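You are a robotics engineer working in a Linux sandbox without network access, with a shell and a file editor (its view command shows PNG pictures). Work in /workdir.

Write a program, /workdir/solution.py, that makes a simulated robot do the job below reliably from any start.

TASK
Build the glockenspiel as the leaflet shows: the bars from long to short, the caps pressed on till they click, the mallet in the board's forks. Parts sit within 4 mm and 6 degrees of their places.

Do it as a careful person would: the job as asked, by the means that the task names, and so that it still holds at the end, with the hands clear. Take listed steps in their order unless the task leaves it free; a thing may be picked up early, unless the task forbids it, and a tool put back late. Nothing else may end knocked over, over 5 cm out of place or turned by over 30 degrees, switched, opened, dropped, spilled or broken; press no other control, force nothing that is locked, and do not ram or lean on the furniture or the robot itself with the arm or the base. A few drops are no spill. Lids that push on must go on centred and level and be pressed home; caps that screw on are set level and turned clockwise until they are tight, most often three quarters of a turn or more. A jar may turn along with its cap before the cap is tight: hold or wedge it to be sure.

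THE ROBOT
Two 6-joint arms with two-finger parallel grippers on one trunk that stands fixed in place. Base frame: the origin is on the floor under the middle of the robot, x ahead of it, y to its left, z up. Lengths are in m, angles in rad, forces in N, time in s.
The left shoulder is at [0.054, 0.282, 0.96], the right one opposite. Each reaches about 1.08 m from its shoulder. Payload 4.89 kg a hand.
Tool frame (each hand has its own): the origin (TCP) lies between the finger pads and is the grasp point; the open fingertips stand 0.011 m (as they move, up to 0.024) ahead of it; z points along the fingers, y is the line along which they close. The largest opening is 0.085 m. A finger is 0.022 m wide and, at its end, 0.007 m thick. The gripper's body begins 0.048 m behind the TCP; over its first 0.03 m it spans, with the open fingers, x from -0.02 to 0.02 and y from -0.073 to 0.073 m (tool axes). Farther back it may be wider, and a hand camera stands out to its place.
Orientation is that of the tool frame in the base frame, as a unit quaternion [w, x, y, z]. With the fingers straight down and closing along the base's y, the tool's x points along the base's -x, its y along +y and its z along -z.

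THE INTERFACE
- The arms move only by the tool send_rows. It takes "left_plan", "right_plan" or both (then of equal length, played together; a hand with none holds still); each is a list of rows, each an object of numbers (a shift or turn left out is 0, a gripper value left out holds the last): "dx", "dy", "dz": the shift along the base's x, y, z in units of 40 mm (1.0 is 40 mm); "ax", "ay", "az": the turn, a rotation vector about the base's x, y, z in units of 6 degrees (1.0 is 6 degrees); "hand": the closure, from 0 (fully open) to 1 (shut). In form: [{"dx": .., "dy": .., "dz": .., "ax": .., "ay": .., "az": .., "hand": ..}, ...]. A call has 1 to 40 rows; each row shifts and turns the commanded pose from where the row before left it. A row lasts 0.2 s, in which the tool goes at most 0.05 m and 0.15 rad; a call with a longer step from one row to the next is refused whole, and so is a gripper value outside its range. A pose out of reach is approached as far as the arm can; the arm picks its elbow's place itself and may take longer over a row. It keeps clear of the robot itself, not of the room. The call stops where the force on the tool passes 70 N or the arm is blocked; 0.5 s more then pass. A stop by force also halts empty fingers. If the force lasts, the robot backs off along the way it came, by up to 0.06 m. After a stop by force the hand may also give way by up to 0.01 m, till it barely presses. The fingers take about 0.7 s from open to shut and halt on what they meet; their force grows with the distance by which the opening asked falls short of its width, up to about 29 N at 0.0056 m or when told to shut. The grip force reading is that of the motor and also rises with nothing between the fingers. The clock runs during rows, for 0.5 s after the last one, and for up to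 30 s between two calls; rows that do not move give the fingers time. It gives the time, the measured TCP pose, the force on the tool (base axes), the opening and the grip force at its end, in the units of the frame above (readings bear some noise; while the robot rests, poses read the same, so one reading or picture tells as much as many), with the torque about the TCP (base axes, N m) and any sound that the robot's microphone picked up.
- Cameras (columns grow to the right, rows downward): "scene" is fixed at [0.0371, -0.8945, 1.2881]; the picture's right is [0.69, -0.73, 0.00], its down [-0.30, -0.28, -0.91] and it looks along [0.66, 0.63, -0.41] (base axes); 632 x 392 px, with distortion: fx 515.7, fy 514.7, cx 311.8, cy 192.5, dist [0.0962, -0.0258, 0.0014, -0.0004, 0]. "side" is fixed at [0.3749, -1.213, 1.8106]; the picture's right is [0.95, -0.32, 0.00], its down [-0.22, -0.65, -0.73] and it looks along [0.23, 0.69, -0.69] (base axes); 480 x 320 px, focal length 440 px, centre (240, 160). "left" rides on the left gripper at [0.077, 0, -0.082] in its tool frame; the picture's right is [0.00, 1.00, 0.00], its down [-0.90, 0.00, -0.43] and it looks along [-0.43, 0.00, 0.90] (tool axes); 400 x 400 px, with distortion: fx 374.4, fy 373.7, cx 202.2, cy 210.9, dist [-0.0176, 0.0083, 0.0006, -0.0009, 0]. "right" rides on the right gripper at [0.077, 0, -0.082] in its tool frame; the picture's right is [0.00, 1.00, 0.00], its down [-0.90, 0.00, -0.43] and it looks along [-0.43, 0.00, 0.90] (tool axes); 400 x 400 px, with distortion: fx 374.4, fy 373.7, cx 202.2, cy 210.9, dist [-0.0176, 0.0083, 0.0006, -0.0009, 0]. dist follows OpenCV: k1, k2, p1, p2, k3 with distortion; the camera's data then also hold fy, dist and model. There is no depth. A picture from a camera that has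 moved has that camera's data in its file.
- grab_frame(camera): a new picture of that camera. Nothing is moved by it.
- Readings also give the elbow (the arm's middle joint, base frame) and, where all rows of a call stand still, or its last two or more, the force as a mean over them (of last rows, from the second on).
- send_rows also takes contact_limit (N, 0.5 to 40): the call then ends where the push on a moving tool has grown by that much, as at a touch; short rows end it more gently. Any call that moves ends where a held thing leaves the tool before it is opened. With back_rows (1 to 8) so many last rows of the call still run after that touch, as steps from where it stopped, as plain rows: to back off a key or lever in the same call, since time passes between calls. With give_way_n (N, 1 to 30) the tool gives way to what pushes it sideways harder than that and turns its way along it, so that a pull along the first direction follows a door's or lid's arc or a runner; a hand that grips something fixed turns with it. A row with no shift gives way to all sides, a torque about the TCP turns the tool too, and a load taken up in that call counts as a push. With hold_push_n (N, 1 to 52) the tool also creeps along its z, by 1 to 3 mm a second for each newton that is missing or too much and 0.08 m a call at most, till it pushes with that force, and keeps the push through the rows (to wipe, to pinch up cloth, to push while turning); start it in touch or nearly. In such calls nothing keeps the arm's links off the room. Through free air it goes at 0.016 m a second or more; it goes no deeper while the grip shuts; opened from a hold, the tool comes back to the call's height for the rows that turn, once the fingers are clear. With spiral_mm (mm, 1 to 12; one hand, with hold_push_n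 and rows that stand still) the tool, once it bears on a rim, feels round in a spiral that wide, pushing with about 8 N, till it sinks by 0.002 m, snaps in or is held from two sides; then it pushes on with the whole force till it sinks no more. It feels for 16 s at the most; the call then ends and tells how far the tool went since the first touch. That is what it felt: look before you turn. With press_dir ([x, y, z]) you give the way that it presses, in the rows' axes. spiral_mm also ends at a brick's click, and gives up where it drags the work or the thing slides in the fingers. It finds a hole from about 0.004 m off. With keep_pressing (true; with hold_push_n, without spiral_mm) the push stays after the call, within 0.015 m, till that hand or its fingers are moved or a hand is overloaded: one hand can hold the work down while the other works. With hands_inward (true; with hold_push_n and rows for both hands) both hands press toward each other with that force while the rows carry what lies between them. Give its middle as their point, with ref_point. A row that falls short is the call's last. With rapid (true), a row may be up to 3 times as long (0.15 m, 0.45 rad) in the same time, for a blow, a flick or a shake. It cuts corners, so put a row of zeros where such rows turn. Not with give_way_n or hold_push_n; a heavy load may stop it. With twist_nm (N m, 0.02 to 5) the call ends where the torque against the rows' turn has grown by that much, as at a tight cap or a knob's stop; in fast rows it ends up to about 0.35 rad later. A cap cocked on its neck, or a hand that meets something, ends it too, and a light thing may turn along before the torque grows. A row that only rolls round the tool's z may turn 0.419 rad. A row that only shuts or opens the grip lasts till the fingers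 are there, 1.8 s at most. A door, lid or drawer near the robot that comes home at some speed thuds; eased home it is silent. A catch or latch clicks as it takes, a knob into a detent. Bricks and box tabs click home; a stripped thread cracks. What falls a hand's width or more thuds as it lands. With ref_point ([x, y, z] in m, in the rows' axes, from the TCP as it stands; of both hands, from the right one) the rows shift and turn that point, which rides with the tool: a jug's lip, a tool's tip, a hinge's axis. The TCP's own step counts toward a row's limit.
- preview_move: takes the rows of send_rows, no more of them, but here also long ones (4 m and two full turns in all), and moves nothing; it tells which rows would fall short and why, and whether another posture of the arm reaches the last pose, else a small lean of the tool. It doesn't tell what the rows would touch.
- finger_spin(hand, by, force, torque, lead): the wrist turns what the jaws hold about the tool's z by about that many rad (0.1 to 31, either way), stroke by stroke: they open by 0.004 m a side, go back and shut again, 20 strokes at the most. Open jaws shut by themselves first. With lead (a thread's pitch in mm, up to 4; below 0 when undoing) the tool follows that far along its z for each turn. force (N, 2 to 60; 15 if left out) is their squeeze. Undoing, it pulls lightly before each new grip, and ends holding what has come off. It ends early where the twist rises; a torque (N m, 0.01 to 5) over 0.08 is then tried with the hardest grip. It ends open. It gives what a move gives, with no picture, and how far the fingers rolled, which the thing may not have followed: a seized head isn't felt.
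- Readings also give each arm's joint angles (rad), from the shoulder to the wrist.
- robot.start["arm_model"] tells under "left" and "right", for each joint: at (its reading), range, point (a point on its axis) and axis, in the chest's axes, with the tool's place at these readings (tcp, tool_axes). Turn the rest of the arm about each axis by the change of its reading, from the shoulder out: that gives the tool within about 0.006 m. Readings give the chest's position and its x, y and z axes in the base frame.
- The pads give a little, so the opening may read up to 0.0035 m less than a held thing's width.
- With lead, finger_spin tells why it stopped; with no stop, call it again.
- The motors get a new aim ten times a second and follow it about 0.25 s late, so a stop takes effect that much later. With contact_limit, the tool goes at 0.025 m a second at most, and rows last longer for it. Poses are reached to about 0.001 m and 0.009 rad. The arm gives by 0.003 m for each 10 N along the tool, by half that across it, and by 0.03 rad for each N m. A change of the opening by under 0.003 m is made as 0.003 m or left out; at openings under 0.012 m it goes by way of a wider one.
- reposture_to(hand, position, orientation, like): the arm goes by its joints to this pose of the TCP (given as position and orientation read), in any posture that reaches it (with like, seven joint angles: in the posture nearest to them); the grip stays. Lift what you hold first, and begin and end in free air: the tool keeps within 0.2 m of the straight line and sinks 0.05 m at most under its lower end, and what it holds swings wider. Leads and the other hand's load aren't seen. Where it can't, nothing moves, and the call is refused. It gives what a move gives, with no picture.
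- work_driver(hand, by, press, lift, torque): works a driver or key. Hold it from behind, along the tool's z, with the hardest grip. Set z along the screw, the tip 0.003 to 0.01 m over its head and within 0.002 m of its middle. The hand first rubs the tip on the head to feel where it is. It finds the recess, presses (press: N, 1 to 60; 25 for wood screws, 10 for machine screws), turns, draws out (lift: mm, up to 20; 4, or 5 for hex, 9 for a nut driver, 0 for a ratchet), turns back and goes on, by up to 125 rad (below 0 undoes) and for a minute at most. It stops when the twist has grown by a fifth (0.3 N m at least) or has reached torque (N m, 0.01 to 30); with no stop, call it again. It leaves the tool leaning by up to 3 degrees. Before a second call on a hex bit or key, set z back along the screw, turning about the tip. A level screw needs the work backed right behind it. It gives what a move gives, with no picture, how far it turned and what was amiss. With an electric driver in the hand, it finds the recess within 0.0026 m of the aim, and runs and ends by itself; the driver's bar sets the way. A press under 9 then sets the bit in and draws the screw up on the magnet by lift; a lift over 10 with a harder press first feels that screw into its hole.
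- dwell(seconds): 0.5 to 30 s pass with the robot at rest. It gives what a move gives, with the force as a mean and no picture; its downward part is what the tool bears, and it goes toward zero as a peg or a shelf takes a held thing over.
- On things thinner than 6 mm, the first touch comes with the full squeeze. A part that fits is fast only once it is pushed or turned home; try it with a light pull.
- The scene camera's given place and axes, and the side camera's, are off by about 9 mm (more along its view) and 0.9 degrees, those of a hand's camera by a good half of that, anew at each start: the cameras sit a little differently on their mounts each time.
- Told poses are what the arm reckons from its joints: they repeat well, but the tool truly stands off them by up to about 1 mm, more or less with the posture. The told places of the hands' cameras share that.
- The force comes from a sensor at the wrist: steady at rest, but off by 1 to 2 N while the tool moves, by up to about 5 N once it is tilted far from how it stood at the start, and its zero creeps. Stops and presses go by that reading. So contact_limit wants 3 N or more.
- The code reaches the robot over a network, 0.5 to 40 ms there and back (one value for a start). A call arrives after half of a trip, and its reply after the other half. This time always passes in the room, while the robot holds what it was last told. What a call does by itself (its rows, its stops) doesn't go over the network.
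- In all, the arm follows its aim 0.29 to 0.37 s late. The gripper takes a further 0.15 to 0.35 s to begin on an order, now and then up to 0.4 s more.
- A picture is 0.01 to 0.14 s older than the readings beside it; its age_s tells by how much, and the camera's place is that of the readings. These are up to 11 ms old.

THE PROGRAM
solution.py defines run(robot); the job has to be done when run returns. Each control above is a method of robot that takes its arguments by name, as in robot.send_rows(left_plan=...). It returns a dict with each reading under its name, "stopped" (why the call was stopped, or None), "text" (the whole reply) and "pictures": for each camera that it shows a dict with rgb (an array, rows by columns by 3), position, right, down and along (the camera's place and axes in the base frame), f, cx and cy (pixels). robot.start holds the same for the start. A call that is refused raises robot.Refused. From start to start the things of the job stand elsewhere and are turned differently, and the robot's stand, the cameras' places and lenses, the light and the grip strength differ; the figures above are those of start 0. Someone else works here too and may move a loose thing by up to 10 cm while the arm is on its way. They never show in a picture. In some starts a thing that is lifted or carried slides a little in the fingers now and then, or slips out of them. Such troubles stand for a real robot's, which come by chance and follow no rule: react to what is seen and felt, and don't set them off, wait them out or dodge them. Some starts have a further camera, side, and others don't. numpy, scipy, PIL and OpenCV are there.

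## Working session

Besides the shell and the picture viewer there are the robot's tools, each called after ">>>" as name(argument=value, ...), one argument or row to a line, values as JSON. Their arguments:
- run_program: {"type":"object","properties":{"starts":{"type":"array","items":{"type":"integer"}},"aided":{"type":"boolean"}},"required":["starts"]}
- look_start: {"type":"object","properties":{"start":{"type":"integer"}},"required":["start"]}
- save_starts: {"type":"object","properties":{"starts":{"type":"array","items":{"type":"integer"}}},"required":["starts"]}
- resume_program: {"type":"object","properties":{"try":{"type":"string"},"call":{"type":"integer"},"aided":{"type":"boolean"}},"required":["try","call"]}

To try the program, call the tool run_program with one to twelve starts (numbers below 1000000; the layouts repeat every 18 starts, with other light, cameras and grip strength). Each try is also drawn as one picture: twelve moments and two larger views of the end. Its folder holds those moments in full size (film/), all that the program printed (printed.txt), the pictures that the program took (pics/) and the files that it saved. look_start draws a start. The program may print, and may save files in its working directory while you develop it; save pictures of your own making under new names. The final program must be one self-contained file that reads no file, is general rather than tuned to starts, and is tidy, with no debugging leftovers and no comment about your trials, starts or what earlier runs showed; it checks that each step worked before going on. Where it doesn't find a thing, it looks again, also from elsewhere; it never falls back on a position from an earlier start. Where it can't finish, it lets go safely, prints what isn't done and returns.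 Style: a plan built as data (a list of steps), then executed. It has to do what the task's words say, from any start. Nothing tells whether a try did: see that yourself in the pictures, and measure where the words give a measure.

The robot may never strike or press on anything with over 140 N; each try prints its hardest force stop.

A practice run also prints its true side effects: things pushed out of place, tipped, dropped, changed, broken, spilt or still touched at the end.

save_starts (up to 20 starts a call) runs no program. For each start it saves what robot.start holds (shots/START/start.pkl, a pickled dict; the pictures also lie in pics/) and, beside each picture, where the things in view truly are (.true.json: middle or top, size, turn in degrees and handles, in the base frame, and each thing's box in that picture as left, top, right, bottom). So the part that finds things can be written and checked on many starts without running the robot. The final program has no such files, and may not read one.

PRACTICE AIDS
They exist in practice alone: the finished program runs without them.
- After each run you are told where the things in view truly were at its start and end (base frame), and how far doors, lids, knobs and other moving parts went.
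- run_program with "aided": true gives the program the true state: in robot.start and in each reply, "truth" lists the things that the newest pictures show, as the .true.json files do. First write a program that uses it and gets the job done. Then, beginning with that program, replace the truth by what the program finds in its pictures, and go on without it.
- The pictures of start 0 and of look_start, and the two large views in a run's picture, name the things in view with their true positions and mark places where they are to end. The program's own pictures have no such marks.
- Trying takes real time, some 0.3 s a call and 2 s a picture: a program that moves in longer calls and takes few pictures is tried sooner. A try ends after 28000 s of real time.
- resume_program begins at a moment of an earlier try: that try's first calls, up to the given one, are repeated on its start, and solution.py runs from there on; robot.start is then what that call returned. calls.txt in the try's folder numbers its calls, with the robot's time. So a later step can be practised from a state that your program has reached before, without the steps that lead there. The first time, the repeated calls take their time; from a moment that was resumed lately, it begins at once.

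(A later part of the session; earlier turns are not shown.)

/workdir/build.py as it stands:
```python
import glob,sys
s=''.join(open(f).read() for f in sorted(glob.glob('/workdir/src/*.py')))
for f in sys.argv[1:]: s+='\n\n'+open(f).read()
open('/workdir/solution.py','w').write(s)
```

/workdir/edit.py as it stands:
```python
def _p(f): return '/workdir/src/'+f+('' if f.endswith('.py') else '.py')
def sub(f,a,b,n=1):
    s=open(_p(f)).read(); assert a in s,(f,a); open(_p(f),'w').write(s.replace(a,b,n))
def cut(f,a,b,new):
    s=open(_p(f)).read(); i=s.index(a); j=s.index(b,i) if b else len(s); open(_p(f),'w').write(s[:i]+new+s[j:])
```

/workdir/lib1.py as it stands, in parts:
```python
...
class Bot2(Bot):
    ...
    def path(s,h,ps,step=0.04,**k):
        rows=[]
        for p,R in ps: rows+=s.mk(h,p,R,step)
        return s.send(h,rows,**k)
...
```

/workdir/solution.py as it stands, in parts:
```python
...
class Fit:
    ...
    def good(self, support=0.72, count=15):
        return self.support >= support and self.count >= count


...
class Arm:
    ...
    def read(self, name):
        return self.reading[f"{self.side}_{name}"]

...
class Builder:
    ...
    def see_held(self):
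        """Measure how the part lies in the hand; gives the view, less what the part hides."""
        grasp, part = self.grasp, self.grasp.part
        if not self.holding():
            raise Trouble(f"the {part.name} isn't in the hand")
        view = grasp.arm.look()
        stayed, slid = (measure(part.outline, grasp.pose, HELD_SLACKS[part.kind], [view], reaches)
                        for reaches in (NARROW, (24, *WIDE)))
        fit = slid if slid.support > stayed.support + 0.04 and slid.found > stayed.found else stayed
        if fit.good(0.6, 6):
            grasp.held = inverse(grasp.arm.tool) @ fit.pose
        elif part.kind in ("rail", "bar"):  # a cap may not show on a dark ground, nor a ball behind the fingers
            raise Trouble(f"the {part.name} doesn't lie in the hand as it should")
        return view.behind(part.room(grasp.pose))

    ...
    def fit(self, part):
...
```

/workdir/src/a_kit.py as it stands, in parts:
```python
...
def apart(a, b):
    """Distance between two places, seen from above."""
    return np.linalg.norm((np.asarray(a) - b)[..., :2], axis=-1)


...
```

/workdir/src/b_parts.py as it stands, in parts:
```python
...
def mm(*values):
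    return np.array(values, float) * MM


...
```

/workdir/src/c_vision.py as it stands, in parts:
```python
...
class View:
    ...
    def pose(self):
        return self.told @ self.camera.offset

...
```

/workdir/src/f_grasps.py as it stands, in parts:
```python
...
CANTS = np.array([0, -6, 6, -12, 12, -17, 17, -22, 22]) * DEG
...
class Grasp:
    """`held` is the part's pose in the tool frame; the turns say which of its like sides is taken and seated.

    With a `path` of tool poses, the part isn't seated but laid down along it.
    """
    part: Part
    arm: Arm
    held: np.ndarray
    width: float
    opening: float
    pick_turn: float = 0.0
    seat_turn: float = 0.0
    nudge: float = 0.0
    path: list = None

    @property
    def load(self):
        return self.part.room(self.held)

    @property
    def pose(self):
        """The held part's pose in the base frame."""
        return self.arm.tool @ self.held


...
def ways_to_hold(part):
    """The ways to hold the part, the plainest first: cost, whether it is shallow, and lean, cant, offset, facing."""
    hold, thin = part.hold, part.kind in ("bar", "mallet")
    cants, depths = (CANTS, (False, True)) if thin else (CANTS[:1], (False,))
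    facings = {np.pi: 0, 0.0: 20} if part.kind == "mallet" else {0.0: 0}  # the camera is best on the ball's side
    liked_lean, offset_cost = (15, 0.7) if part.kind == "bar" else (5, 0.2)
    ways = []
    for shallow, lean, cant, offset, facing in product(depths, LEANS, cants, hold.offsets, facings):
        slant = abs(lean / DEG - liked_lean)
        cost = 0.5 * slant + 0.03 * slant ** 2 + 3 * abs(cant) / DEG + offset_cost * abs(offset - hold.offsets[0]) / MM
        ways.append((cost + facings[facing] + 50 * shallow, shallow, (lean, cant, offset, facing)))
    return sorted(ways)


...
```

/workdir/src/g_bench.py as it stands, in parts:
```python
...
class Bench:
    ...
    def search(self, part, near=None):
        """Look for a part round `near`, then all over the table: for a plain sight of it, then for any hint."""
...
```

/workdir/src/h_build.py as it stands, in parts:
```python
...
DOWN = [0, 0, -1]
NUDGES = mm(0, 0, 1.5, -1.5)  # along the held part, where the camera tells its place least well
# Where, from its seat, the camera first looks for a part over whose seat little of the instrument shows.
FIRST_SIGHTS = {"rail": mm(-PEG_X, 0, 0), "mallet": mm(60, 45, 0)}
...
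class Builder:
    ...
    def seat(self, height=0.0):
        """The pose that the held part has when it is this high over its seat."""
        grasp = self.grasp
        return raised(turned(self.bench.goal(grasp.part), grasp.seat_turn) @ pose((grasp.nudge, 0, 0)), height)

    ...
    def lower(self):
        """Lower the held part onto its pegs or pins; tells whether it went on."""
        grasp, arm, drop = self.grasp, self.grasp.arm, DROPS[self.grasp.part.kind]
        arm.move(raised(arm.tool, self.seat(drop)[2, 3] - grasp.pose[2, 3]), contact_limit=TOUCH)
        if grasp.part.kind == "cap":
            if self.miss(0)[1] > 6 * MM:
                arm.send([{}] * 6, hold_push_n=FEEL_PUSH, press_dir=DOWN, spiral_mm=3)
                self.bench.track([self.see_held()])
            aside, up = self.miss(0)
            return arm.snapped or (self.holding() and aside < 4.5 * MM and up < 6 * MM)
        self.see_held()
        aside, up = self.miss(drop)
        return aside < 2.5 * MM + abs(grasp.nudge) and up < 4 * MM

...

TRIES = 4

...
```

View /workdir/v/a.png

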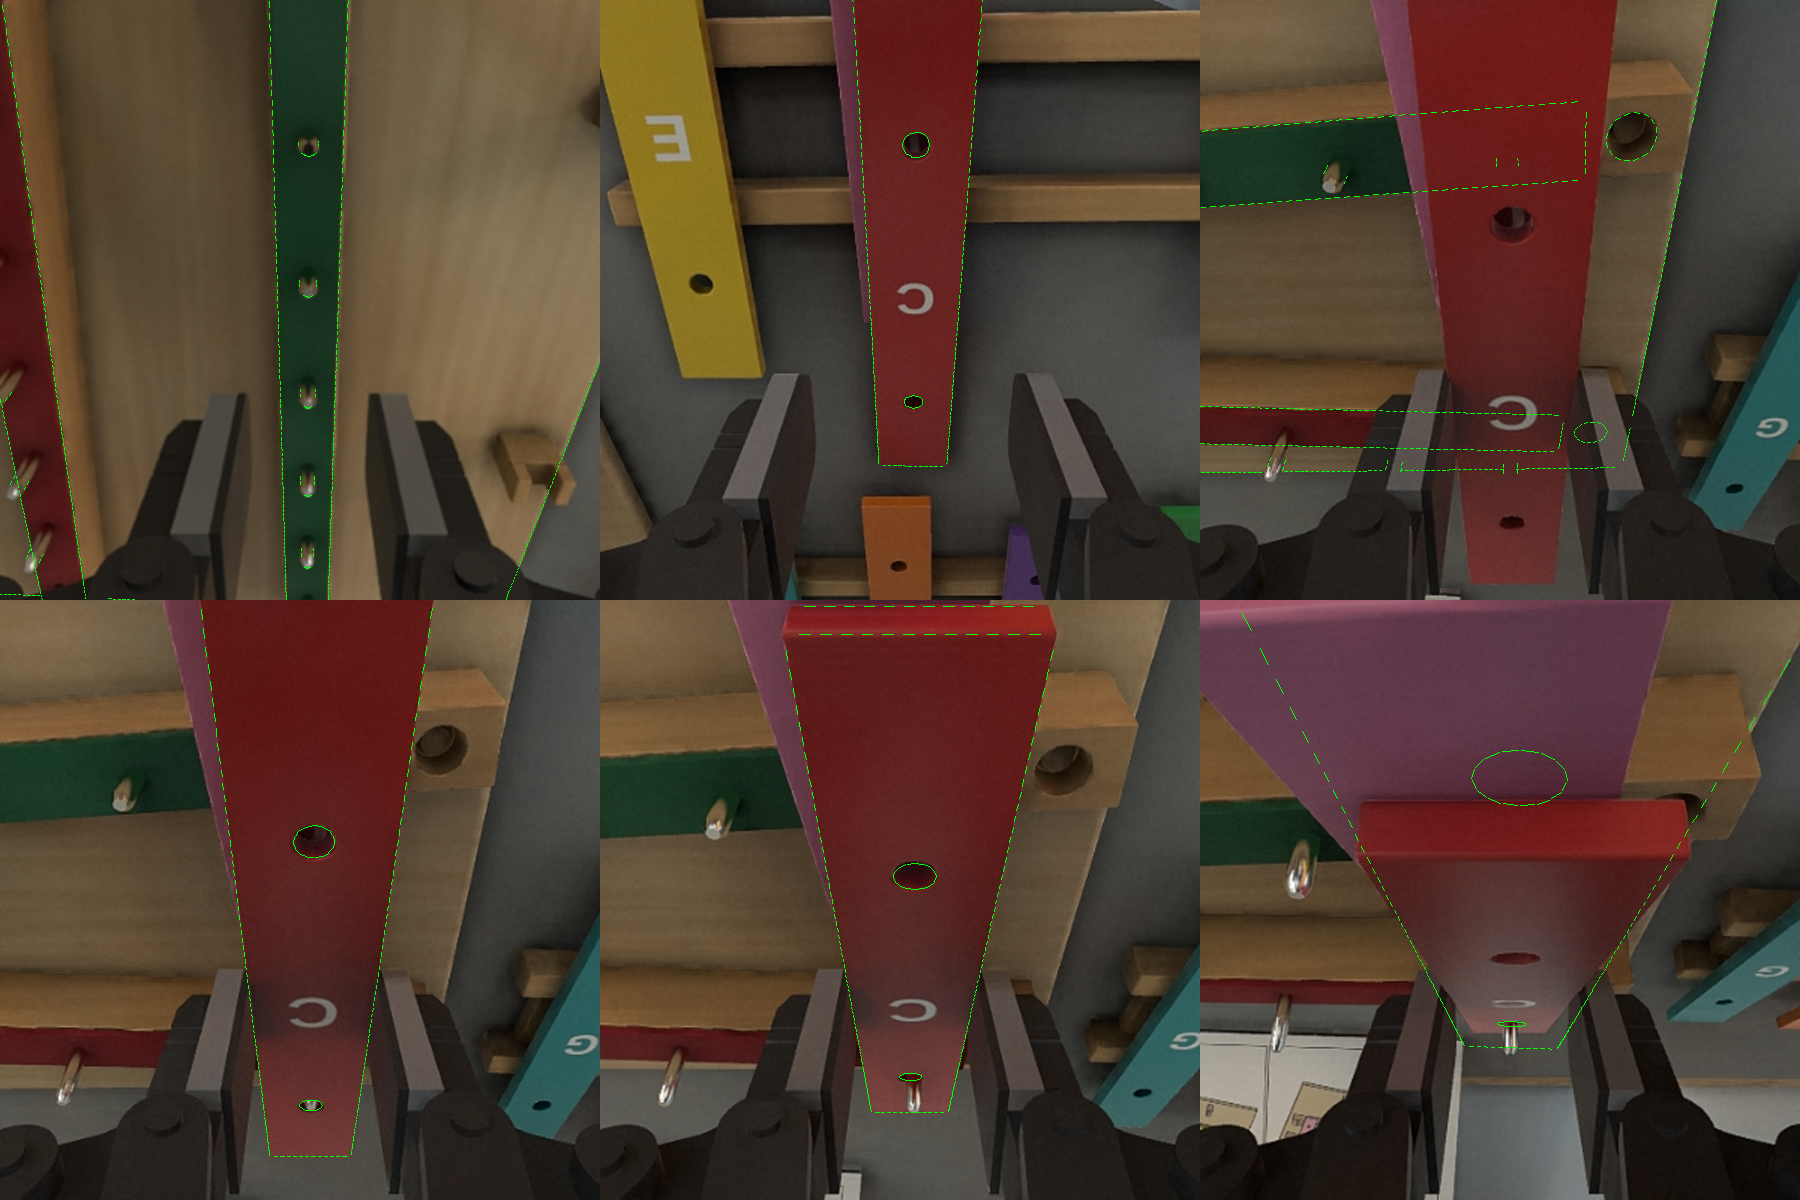

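```bash
cd /workdir && python3 - <<'E'
from edit import *
sub('f_grasps','''    cants, depths = (CANTS, (False, True)) if thin else (CANTS[:1], (False,))
''','''    cants, depths = (CANTS, (False, True)) if thin else (CANTS[:1], (False,))
    if part.kind == "bar" and part.handled:  # it may lie on another, which mustn't come along
        depths = (True,)
''')
sub('f_grasps','    nudge: float = 0.0\n','    nudge: tuple = (0, 0, 0)\n')
sub('h_build','NUDGES = mm(0, 0, 1.5, -1.5)  # along the held part, where the camera tells its place least well\n',
 '# Shifts to try where a part won\'t go on: first along it, where the camera tells its place least well.\nNUDGES = [mm(x, y, 0) for x, y in ((0, 0), (0, 0), (1.5, 0), (-1.5, 0), (0, 1.5), (0, -1.5))]\n')
sub('h_build','pose((grasp.nudge, 0, 0))','pose(grasp.nudge)')
sub('h_build','abs(grasp.nudge)','apart(grasp.nudge, 0)')
sub('h_build','TRIES = 4','TRIES = 7')
E
d=$(ls -d runs/037_start135*); awk "/STEP fit the purple bar's cap/,/STEP press the purple/" $d/log.txt | grep -v "candidates" | cut -c1-190 | awk '!/travel/ || /left the|STOP|force/' | head -50; python3 margins.py 037
```

```text
STEP fit the purple bar's cap after #389
plan purple bar's cap (802.2 -493.2 719.0|y0.0 t0.0) right lean 5 cant -0 x -1 open 29 turns 345 195 0.3s
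  fit confirm purple bar's cap [391] (801.9 -492.2 719.9|y-15.0 t0.0) d (-0.55 0.93 -0.01|0.00 -0.00 -0.00) sup 1.00 n26
   #392 grab r n1  t587 [ 800.3 -492.3  777.6] F [-1.0, 0.0, 0.2] w28.8   
   #393 grab r n1 {'contact_limit': 5.0} t589 [ 800.6 -491.8  747.4] F [0.0, -0.3, 0.4] w28.8   
   #394 grab r n1  t590 [ 800.6 -491.8  747.4] F [-0.2, -0.3, 0.3] w12.9   
  fit see_held purple bar's cap [395] (802.8 -492.0 719.8|y-15.0 t0.1) d (0.80 0.42 -0.01|-0.08 -0.03 -0.00) sup 0.33 n3
  fit see_held purple bar's cap [395] (795.2 -490.6 719.8|y-15.0 t0.2) d (-6.88 -0.14 -0.08|0.03 -0.22 -0.00) sup 0.60 n6
  fit see_held purple bar's cap [398] (799.8 -75.6 805.3|y19.9 t0.2) d (-3.17 0.20 -0.06|-0.01 -0.21 -0.00) sup 0.54 n6
  fit see_held purple bar's cap [398] (800.2 -76.9 805.3|y19.9 t0.3) d (-3.30 -1.12 -0.07|0.39 -0.25 0.00) sup 0.29 n5
  track 17 [398] (877.6 -16.5 719.7|y-175.1 t0.1) d (0.72 -0.22 -0.13|-0.03 0.04 0.07) sup 0.91
   #399 settle r n2  t598 [807.6 -72.4 805.5] F [-0.2, -0.3, 0.3] w12.9   
  fit see_held purple bar's cap [400] (803.6 -74.3 777.9|y19.9 t0.2) d (1.25 -0.15 0.02|0.03 0.04 -0.00) sup 0.30 n3
  fit see_held purple bar's cap [400] (803.6 -74.3 777.9|y19.9 t0.1) d (1.27 -0.20 0.02|0.03 0.04 -0.00) sup 0.30 n3
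  track 17 [398, 400] (877.6 -16.5 719.5|y-175.1 t0.1) d (0.01 0.03 -0.31|-0.05 -0.00 -0.00) sup 0.92
   #401 lower r n1 {'contact_limit': 5.0} t600 [807.6 -72.3 793.8] F [0.2, -0.4, 0.0] w12.9 the force on the tool changed   
   #402 lower r n6 {'hold_push_n': 12.0, 'press_dir': [0, 0, -1], 'spiral_mm': 3} t607 [809.8 -70.3 784.3] F [-0.4, -0.6, 0.6] w12.4 it sank and bears again, or is {'the right tool went sinc
  fit see_held purple bar's cap [403] (803.6 -72.7 756.6|y19.9 t0.5) d (-1.28 0.02 -0.02|0.00 -0.07 -0.00) sup 0.40 n4
  fit see_held purple bar's cap [403] (814.7 -68.5 757.0|y19.9 t0.1) d (10.64 0.12 0.23|-0.02 0.57 -0.00) sup 0.50 n4
  track 17 [403] (877.7 -16.7 719.4|y-175.1 t0.1) d (-0.10 0.22 -0.47|-0.03 0.04 -0.01) sup 0.95
   #404 release r n1  t609 [809.8 -70.4 784.3] F [-0.1, -0.2, -0.6] w20.0   
   #405 release r n4  t610 [809.8 -70.2 833.9] F [-0.7, -0.5, -0.2] w20.0   
  track 18 [406] (877.7 -16.3 719.6|y-175.0 t0.1) d (0.02 -0.37 -0.25|-0.05 0.07 0.05) sup 0.89
  seated purple bar's cap [406] (-2.03 -1.06 1.56|0.07 -0.40 0.00) sup 0.43 n9
  track 18 [406, 408, 410, 412] (877.9 -16.8 719.8|y-175.1 t0.1) d (-0.17 0.44 -0.08|0.06 0.03 -0.09) sup 0.91
  seated purple bar's cap [406, 408, 410, 412] (-3.07 -1.23 -0.37|0.06 -0.47 -0.00) sup 0.37 n34
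TROUBLE #412 the purple bar's cap doesn't sit right
  track 18 [413] (878.3 -17.0 719.9|y-175.1 t0.1) d (-0.39 0.26 0.07|-0.08 0.07 0.05) sup 0.91
  seated purple bar's cap [413] (-2.00 -0.82 0.74|0.12 -0.14 0.00) sup 0.37 n8
  track 18 [413, 415, 417, 419] (878.2 -16.9 719.8|y-175.1 t0.1) d (0.02 -0.06 -0.07|0.05 0.05 -0.01) sup 0.91
  seated purple bar's cap [413, 415, 417, 419] (-3.12 -1.44 -0.16|0.16 -0.46 0.00) sup 0.38 n36
  track 17 [436, 434, 438, 444] (878.5 -16.7 719.6|y-175.0 t0.0) d (-0.27 -0.19 0.64|-0.02 0.05 0.11) sup 0.93
  track 17 [436, 434, 438, 444] (878.5 -16.7 719.6|y-175.0 t0.0) d (-0.26 -0.19 0.64|-0.02 0.05 1.01) sup 0.93
  track 17 [436, 434, 438, 444] (658.2 -41.6 719.1|y-104.8 t0.0) d (-0.31 3.98 0.13|0.01 -0.01 -0.84) sup 0.12
  fit lie_of pink bar's cap [448] (814.2 -71.6 760.0|y-61.1 t90.0) d (1.54 -0.48 0.02|0.00 0.00 -0.01) sup 0.56 n15
  fit lie_of pink bar's cap [450] (814.1 -71.5 760.3|y-63.6 t90.0) d (1.19 -0.35 -0.05|0.00 0.00 -0.01) sup 0.46 n13
  fit lie_of pink bar's cap [452] (814.3 -71.9 760.2|y-61.8 t90.0) d (1.32 -0.77 -0.02|0.00 0.00 -0.01) sup 0.42 n10
hole_end (814.0 -71.2 761.5|y30.0 t90.0) [0.87 0.5  0.  ]
examined #452 (819.6 -66.4 755.0|y0.0 t0.0) 0.70 True
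turning pink bar's cap (814.0 -71.2 761.5|y30.0 t90.0) [0.87 0.5  0.  ] left pick (815.4 -67.9 782.2|y180.0 t165.0) drop (827.3 340.7 746.5|y-61.1 t165.0) (827.3 340.7 746.5|y-61.1 t165.0) -
   #454 grab l n1  t683 [815.2 -67.5 812.4] F [0.1, 0.0, -0.5] w28.8   
   #455 grab l n1 {'contact_limit': 5.0} t685 [815.3 -67.9 782.8] F [0.4, -0.4, 0.4] w28.3   
   #456 grab l n1  t686 [815.2 -69.  783.7] F [0.0, -2.7, 0.5] w12.9   
   #457 turn_over l n4  t688 [815.2 -67.9 839.7] F [0.1, -0.2, -0.4] w12.9   
   #459 set_down l n1 {'contact_limit': 5.0} t696 [827.2 340.1 746.4] F [-0.2, -0.5, 2.5] w12.9   
   #460 release l n1  t697 [827.2 340.1 746.4] F [-0.3, -0.7, 2.1] w20.0   
   #461 release l n4  t699 [826.6 340.5 796.3] F [-0.2, -0.6, 1.2] w20.0   
  fit lie_of pink bar's cap [464] (832.6 332.3 725.0|y-151.2 t90.0) d (0.49 -0.62 0.01|-0.00 -0.00 0.01) sup 0.72 n18
  fit lie_of pink bar's cap [466] (832.4 332.2 725.2|y-153.0 t90.0) d (0.30 -0.37 0.03|-0.00 -0.00 0.01) sup 0.89 n23
  fit lie_of pink bar's cap [468] (832.0 331.9 725.2|y13.3 t90.0) d (0.35 0.10 -0.00|0.00 0.00 -0.00) sup 1.00 n26
calibrate            n24   0.88 132 #9  | 0.89 130 #9  | 0.89 131 #20  | 0.91 138 #9 
confirm bar          n83   0.94 137 #290 red | 0.94 137 #365 red | 0.95 130 #99 red | 0.95 135 #150 yellow
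confirm cap          n76   0.00 127 #356 green | 0.86 133 #252 red | 0.86 135 #303 yellow | 0.90 134 #259 red
confirm mallet       n11   0.94 134 #434 mallet | 1.00 127 #490 mallet | 1.00 128 #421 mallet | 1.00 129 #468 mallet
confirm rail         n28   0.93 134 #60 red | 0.94 127 #60 red | 0.94 129 #60 red | 0.95 131 #93 red
find_board           n12   0.96 131 #5  | 0.99 130 #5  | 0.99 132 #5  | 0.99 134 #5 
review bar           n72   0.98 127 #511 blue | 0.98 128 #444 blue | 0.98 132 #474 blue | 0.98 133 #452 pink
review bar 1-off     n72   0.33 136 #429 blue a0 | 0.36 136 #429 red a0 | 0.39 133 #452 pink a0 | 0.42 136 #429 orange a1
review cap           n72   0.83 134 #458 green | 0.89 135 #551 teal | 0.90 130 #533 purple | 0.90 135 #551 purple
review cap 1-off     n72   0.61 133 #452 pink a1 | 0.63 136 #429 blue a1 | 0.64 133 #452 purple a1 | 0.64 136 #429 pink a1
review mallet        n9    0.90 134 #458 mallet | 0.91 130 #533 mallet | 0.93 129 #488 mallet | 0.95 136 #429 mallet
review mallet 1-off  n9    0.38 128 #444 mallet a0 | 0.51 133 #452 mallet a0 | 0.61 134 #458 mallet a0 | 0.68 127 #511 mallet a0
seated bar           n75   0.94 130 #118 red | 0.96 128 #195 teal | 0.96 128 #228 purple | 0.96 132 #208 blue
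seated bar 1-off     n75   0.24 135 #167 yellow a1 | 0.54 127 #154 red a0 | 0.61 132 #125 red a1 | 0.62 130 #181 green a1
seated cap           n76   0.37 135 #412 purple | 0.37 135 #413 purple | 0.38 135 #419 purple | 0.43 135 #406 purple
seated cap 1-off     n76   -0.04 135 #419 purple a0 | -0.02 135 #412 purple a0 | 0.32 134 #427 pink a2 | 0.32 135 #406 purple a0
seated mallet        n9    0.97 130 #527 mallet | 0.97 134 #452 mallet | 1.00 127 #505 mallet | 1.00 128 #438 mallet
seated mallet 1-off  n9    0.42 134 #452 mallet a4 | 0.58 133 #446 mallet a0 | 0.70 129 #482 mallet a4 | 0.72 127 #505 mallet a0
seated rail          n26   0.80 131 #131 red | 0.82 131 #219 red | 0.89 134 #85 red | 0.91 129 #78 red
seated rail 1-off    n26   -2.38 131 #219 red a0 | -2.28 131 #131 red a0 | -1.15 131 #213 red a2 | -0.62 131 #125 red a4
see_held bar         n411  0.43 137 #332 red | 0.55 137 #257 red | 0.90 134 #243 pink | 0.90 135 #133 orange
see_held cap         n236  0.30 135 #400 purple | 0.45 133 #298 yellow | 0.50 135 #376 blue | 0.50 135 #403 purple
see_held mallet      n41   0.97 130 #432 mallet | 0.97 133 #437 mallet | 0.97 133 #441 mallet | 0.97 133 #443 mallet
see_held rail        n131  0.84 134 #75 red | 0.85 134 #82 red | 0.86 129 #75 red | 0.86 134 #80 red
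track                n705  0.69 137 #402/3 | 0.74 130 #176/6 | 0.74 137 #250/3 | 0.74 138 #175/6
```

```bash
cd /workdir && cat > t65.py <<'E'
import glob,re,os,numpy as np
rows=[]
for d in sorted(glob.glob('runs/02[4-9]*')+glob.glob('runs/03*')):
    if not os.path.exists(d+'/log.txt'): continue
    L=[l for l in open(d+'/log.txt') if l.startswith('  fit see_held') and ' cap [' in l]
    for a,b in zip(L[::2],L[1::2]):
        m=[re.search(r'\[(\d+)\].* d \((\S+) (\S+) (\S+)\|.*sup ([\d.]+) n(\d+)',x) for x in(a,b)]
        if not all(m) or m[0][1]!=m[1][1]: continue
        rows.append((os.path.basename(d),int(m[0][1]),*[float(m[k][i]) for k in(0,1) for i in(2,3,5,6)]))
print(len(rows))
S=np.array([r[4] for r in rows]); N=np.array([r[5] for r in rows]); print('stayed sup pct',np.percentile(S,[1,5,10,25,50]),'n',np.percentile(N,[1,5,10,25,50,90]))
for r in rows:
    n,c,x0,y0,s0,n0,x1,y1,s1,n1=r
    ch=(x1,y1,s1,n1,'slid') if s1>s0+0.04 and n1>=n0 else (x0,y0,s0,n0,'stay')
    if ch[2]>=0.6 and ch[3]>=6 and (abs(ch[0])>1.5 or abs(ch[1])>1.0): print(n[:3],n[9:],c,'stay',x0,y0,s0,n0,'slid',x1,y1,s1,n1,ch[4])
E
python3 t65.py
```

```text
552
stayed sup pct [0.4304 0.6    0.771  0.9    1.    ] n [ 4.  6.  7.  8.  9. 11.]
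035 118 358 stay 1.94 0.33 0.61 7.0 slid 1.93 0.33 0.61 7.0 stay
035 123 248 stay -1.62 -0.09 1.0 11.0 slid -1.62 -0.09 1.0 11.0 stay
035 123 279 stay -3.7 0.3 0.93 12.0 slid -3.71 0.35 0.92 11.0 stay
035 123 302 stay -3.13 0.27 0.82 9.0 slid -3.14 0.26 0.82 9.0 stay
035 126 269 stay -1.77 0.36 0.55 5.0 slid -6.29 0.09 0.6 6.0 slid
035 126 274 stay 0.35 0.1 0.2 2.0 slid 6.69 -0.57 1.0 8.0 slid
036 116 187 stay 2.08 0.08 0.9 10.0 slid 2.08 0.12 0.9 10.0 stay
036 116 333 stay 1.61 0.23 0.91 11.0 slid 1.62 0.23 0.91 11.0 stay
037 133 301 stay -0.82 0.6 0.67 6.0 slid -1.0 1.27 0.78 7.0 slid
037 135 362 stay 2.14 -0.13 0.88 7.0 slid 2.16 -0.13 0.88 7.0 stay
037 135 395 stay 0.8 0.42 0.33 3.0 slid -6.88 -0.14 0.6 6.0 slid
```

```bash
cd /workdir && python3 - <<'E'
from edit import *
sub('h_build','if fit.good(0.6, 6):','if fit.good(0.7, 7):')
E
python3 build.py d_log.py && awk 'length>120' src/*.py; python3 -c "import ast;ast.parse(open('solution.py').read())"; df -h /workdir | tail -1
```

```text
/dev/vda        252G  5.1G   77G   7% /
```

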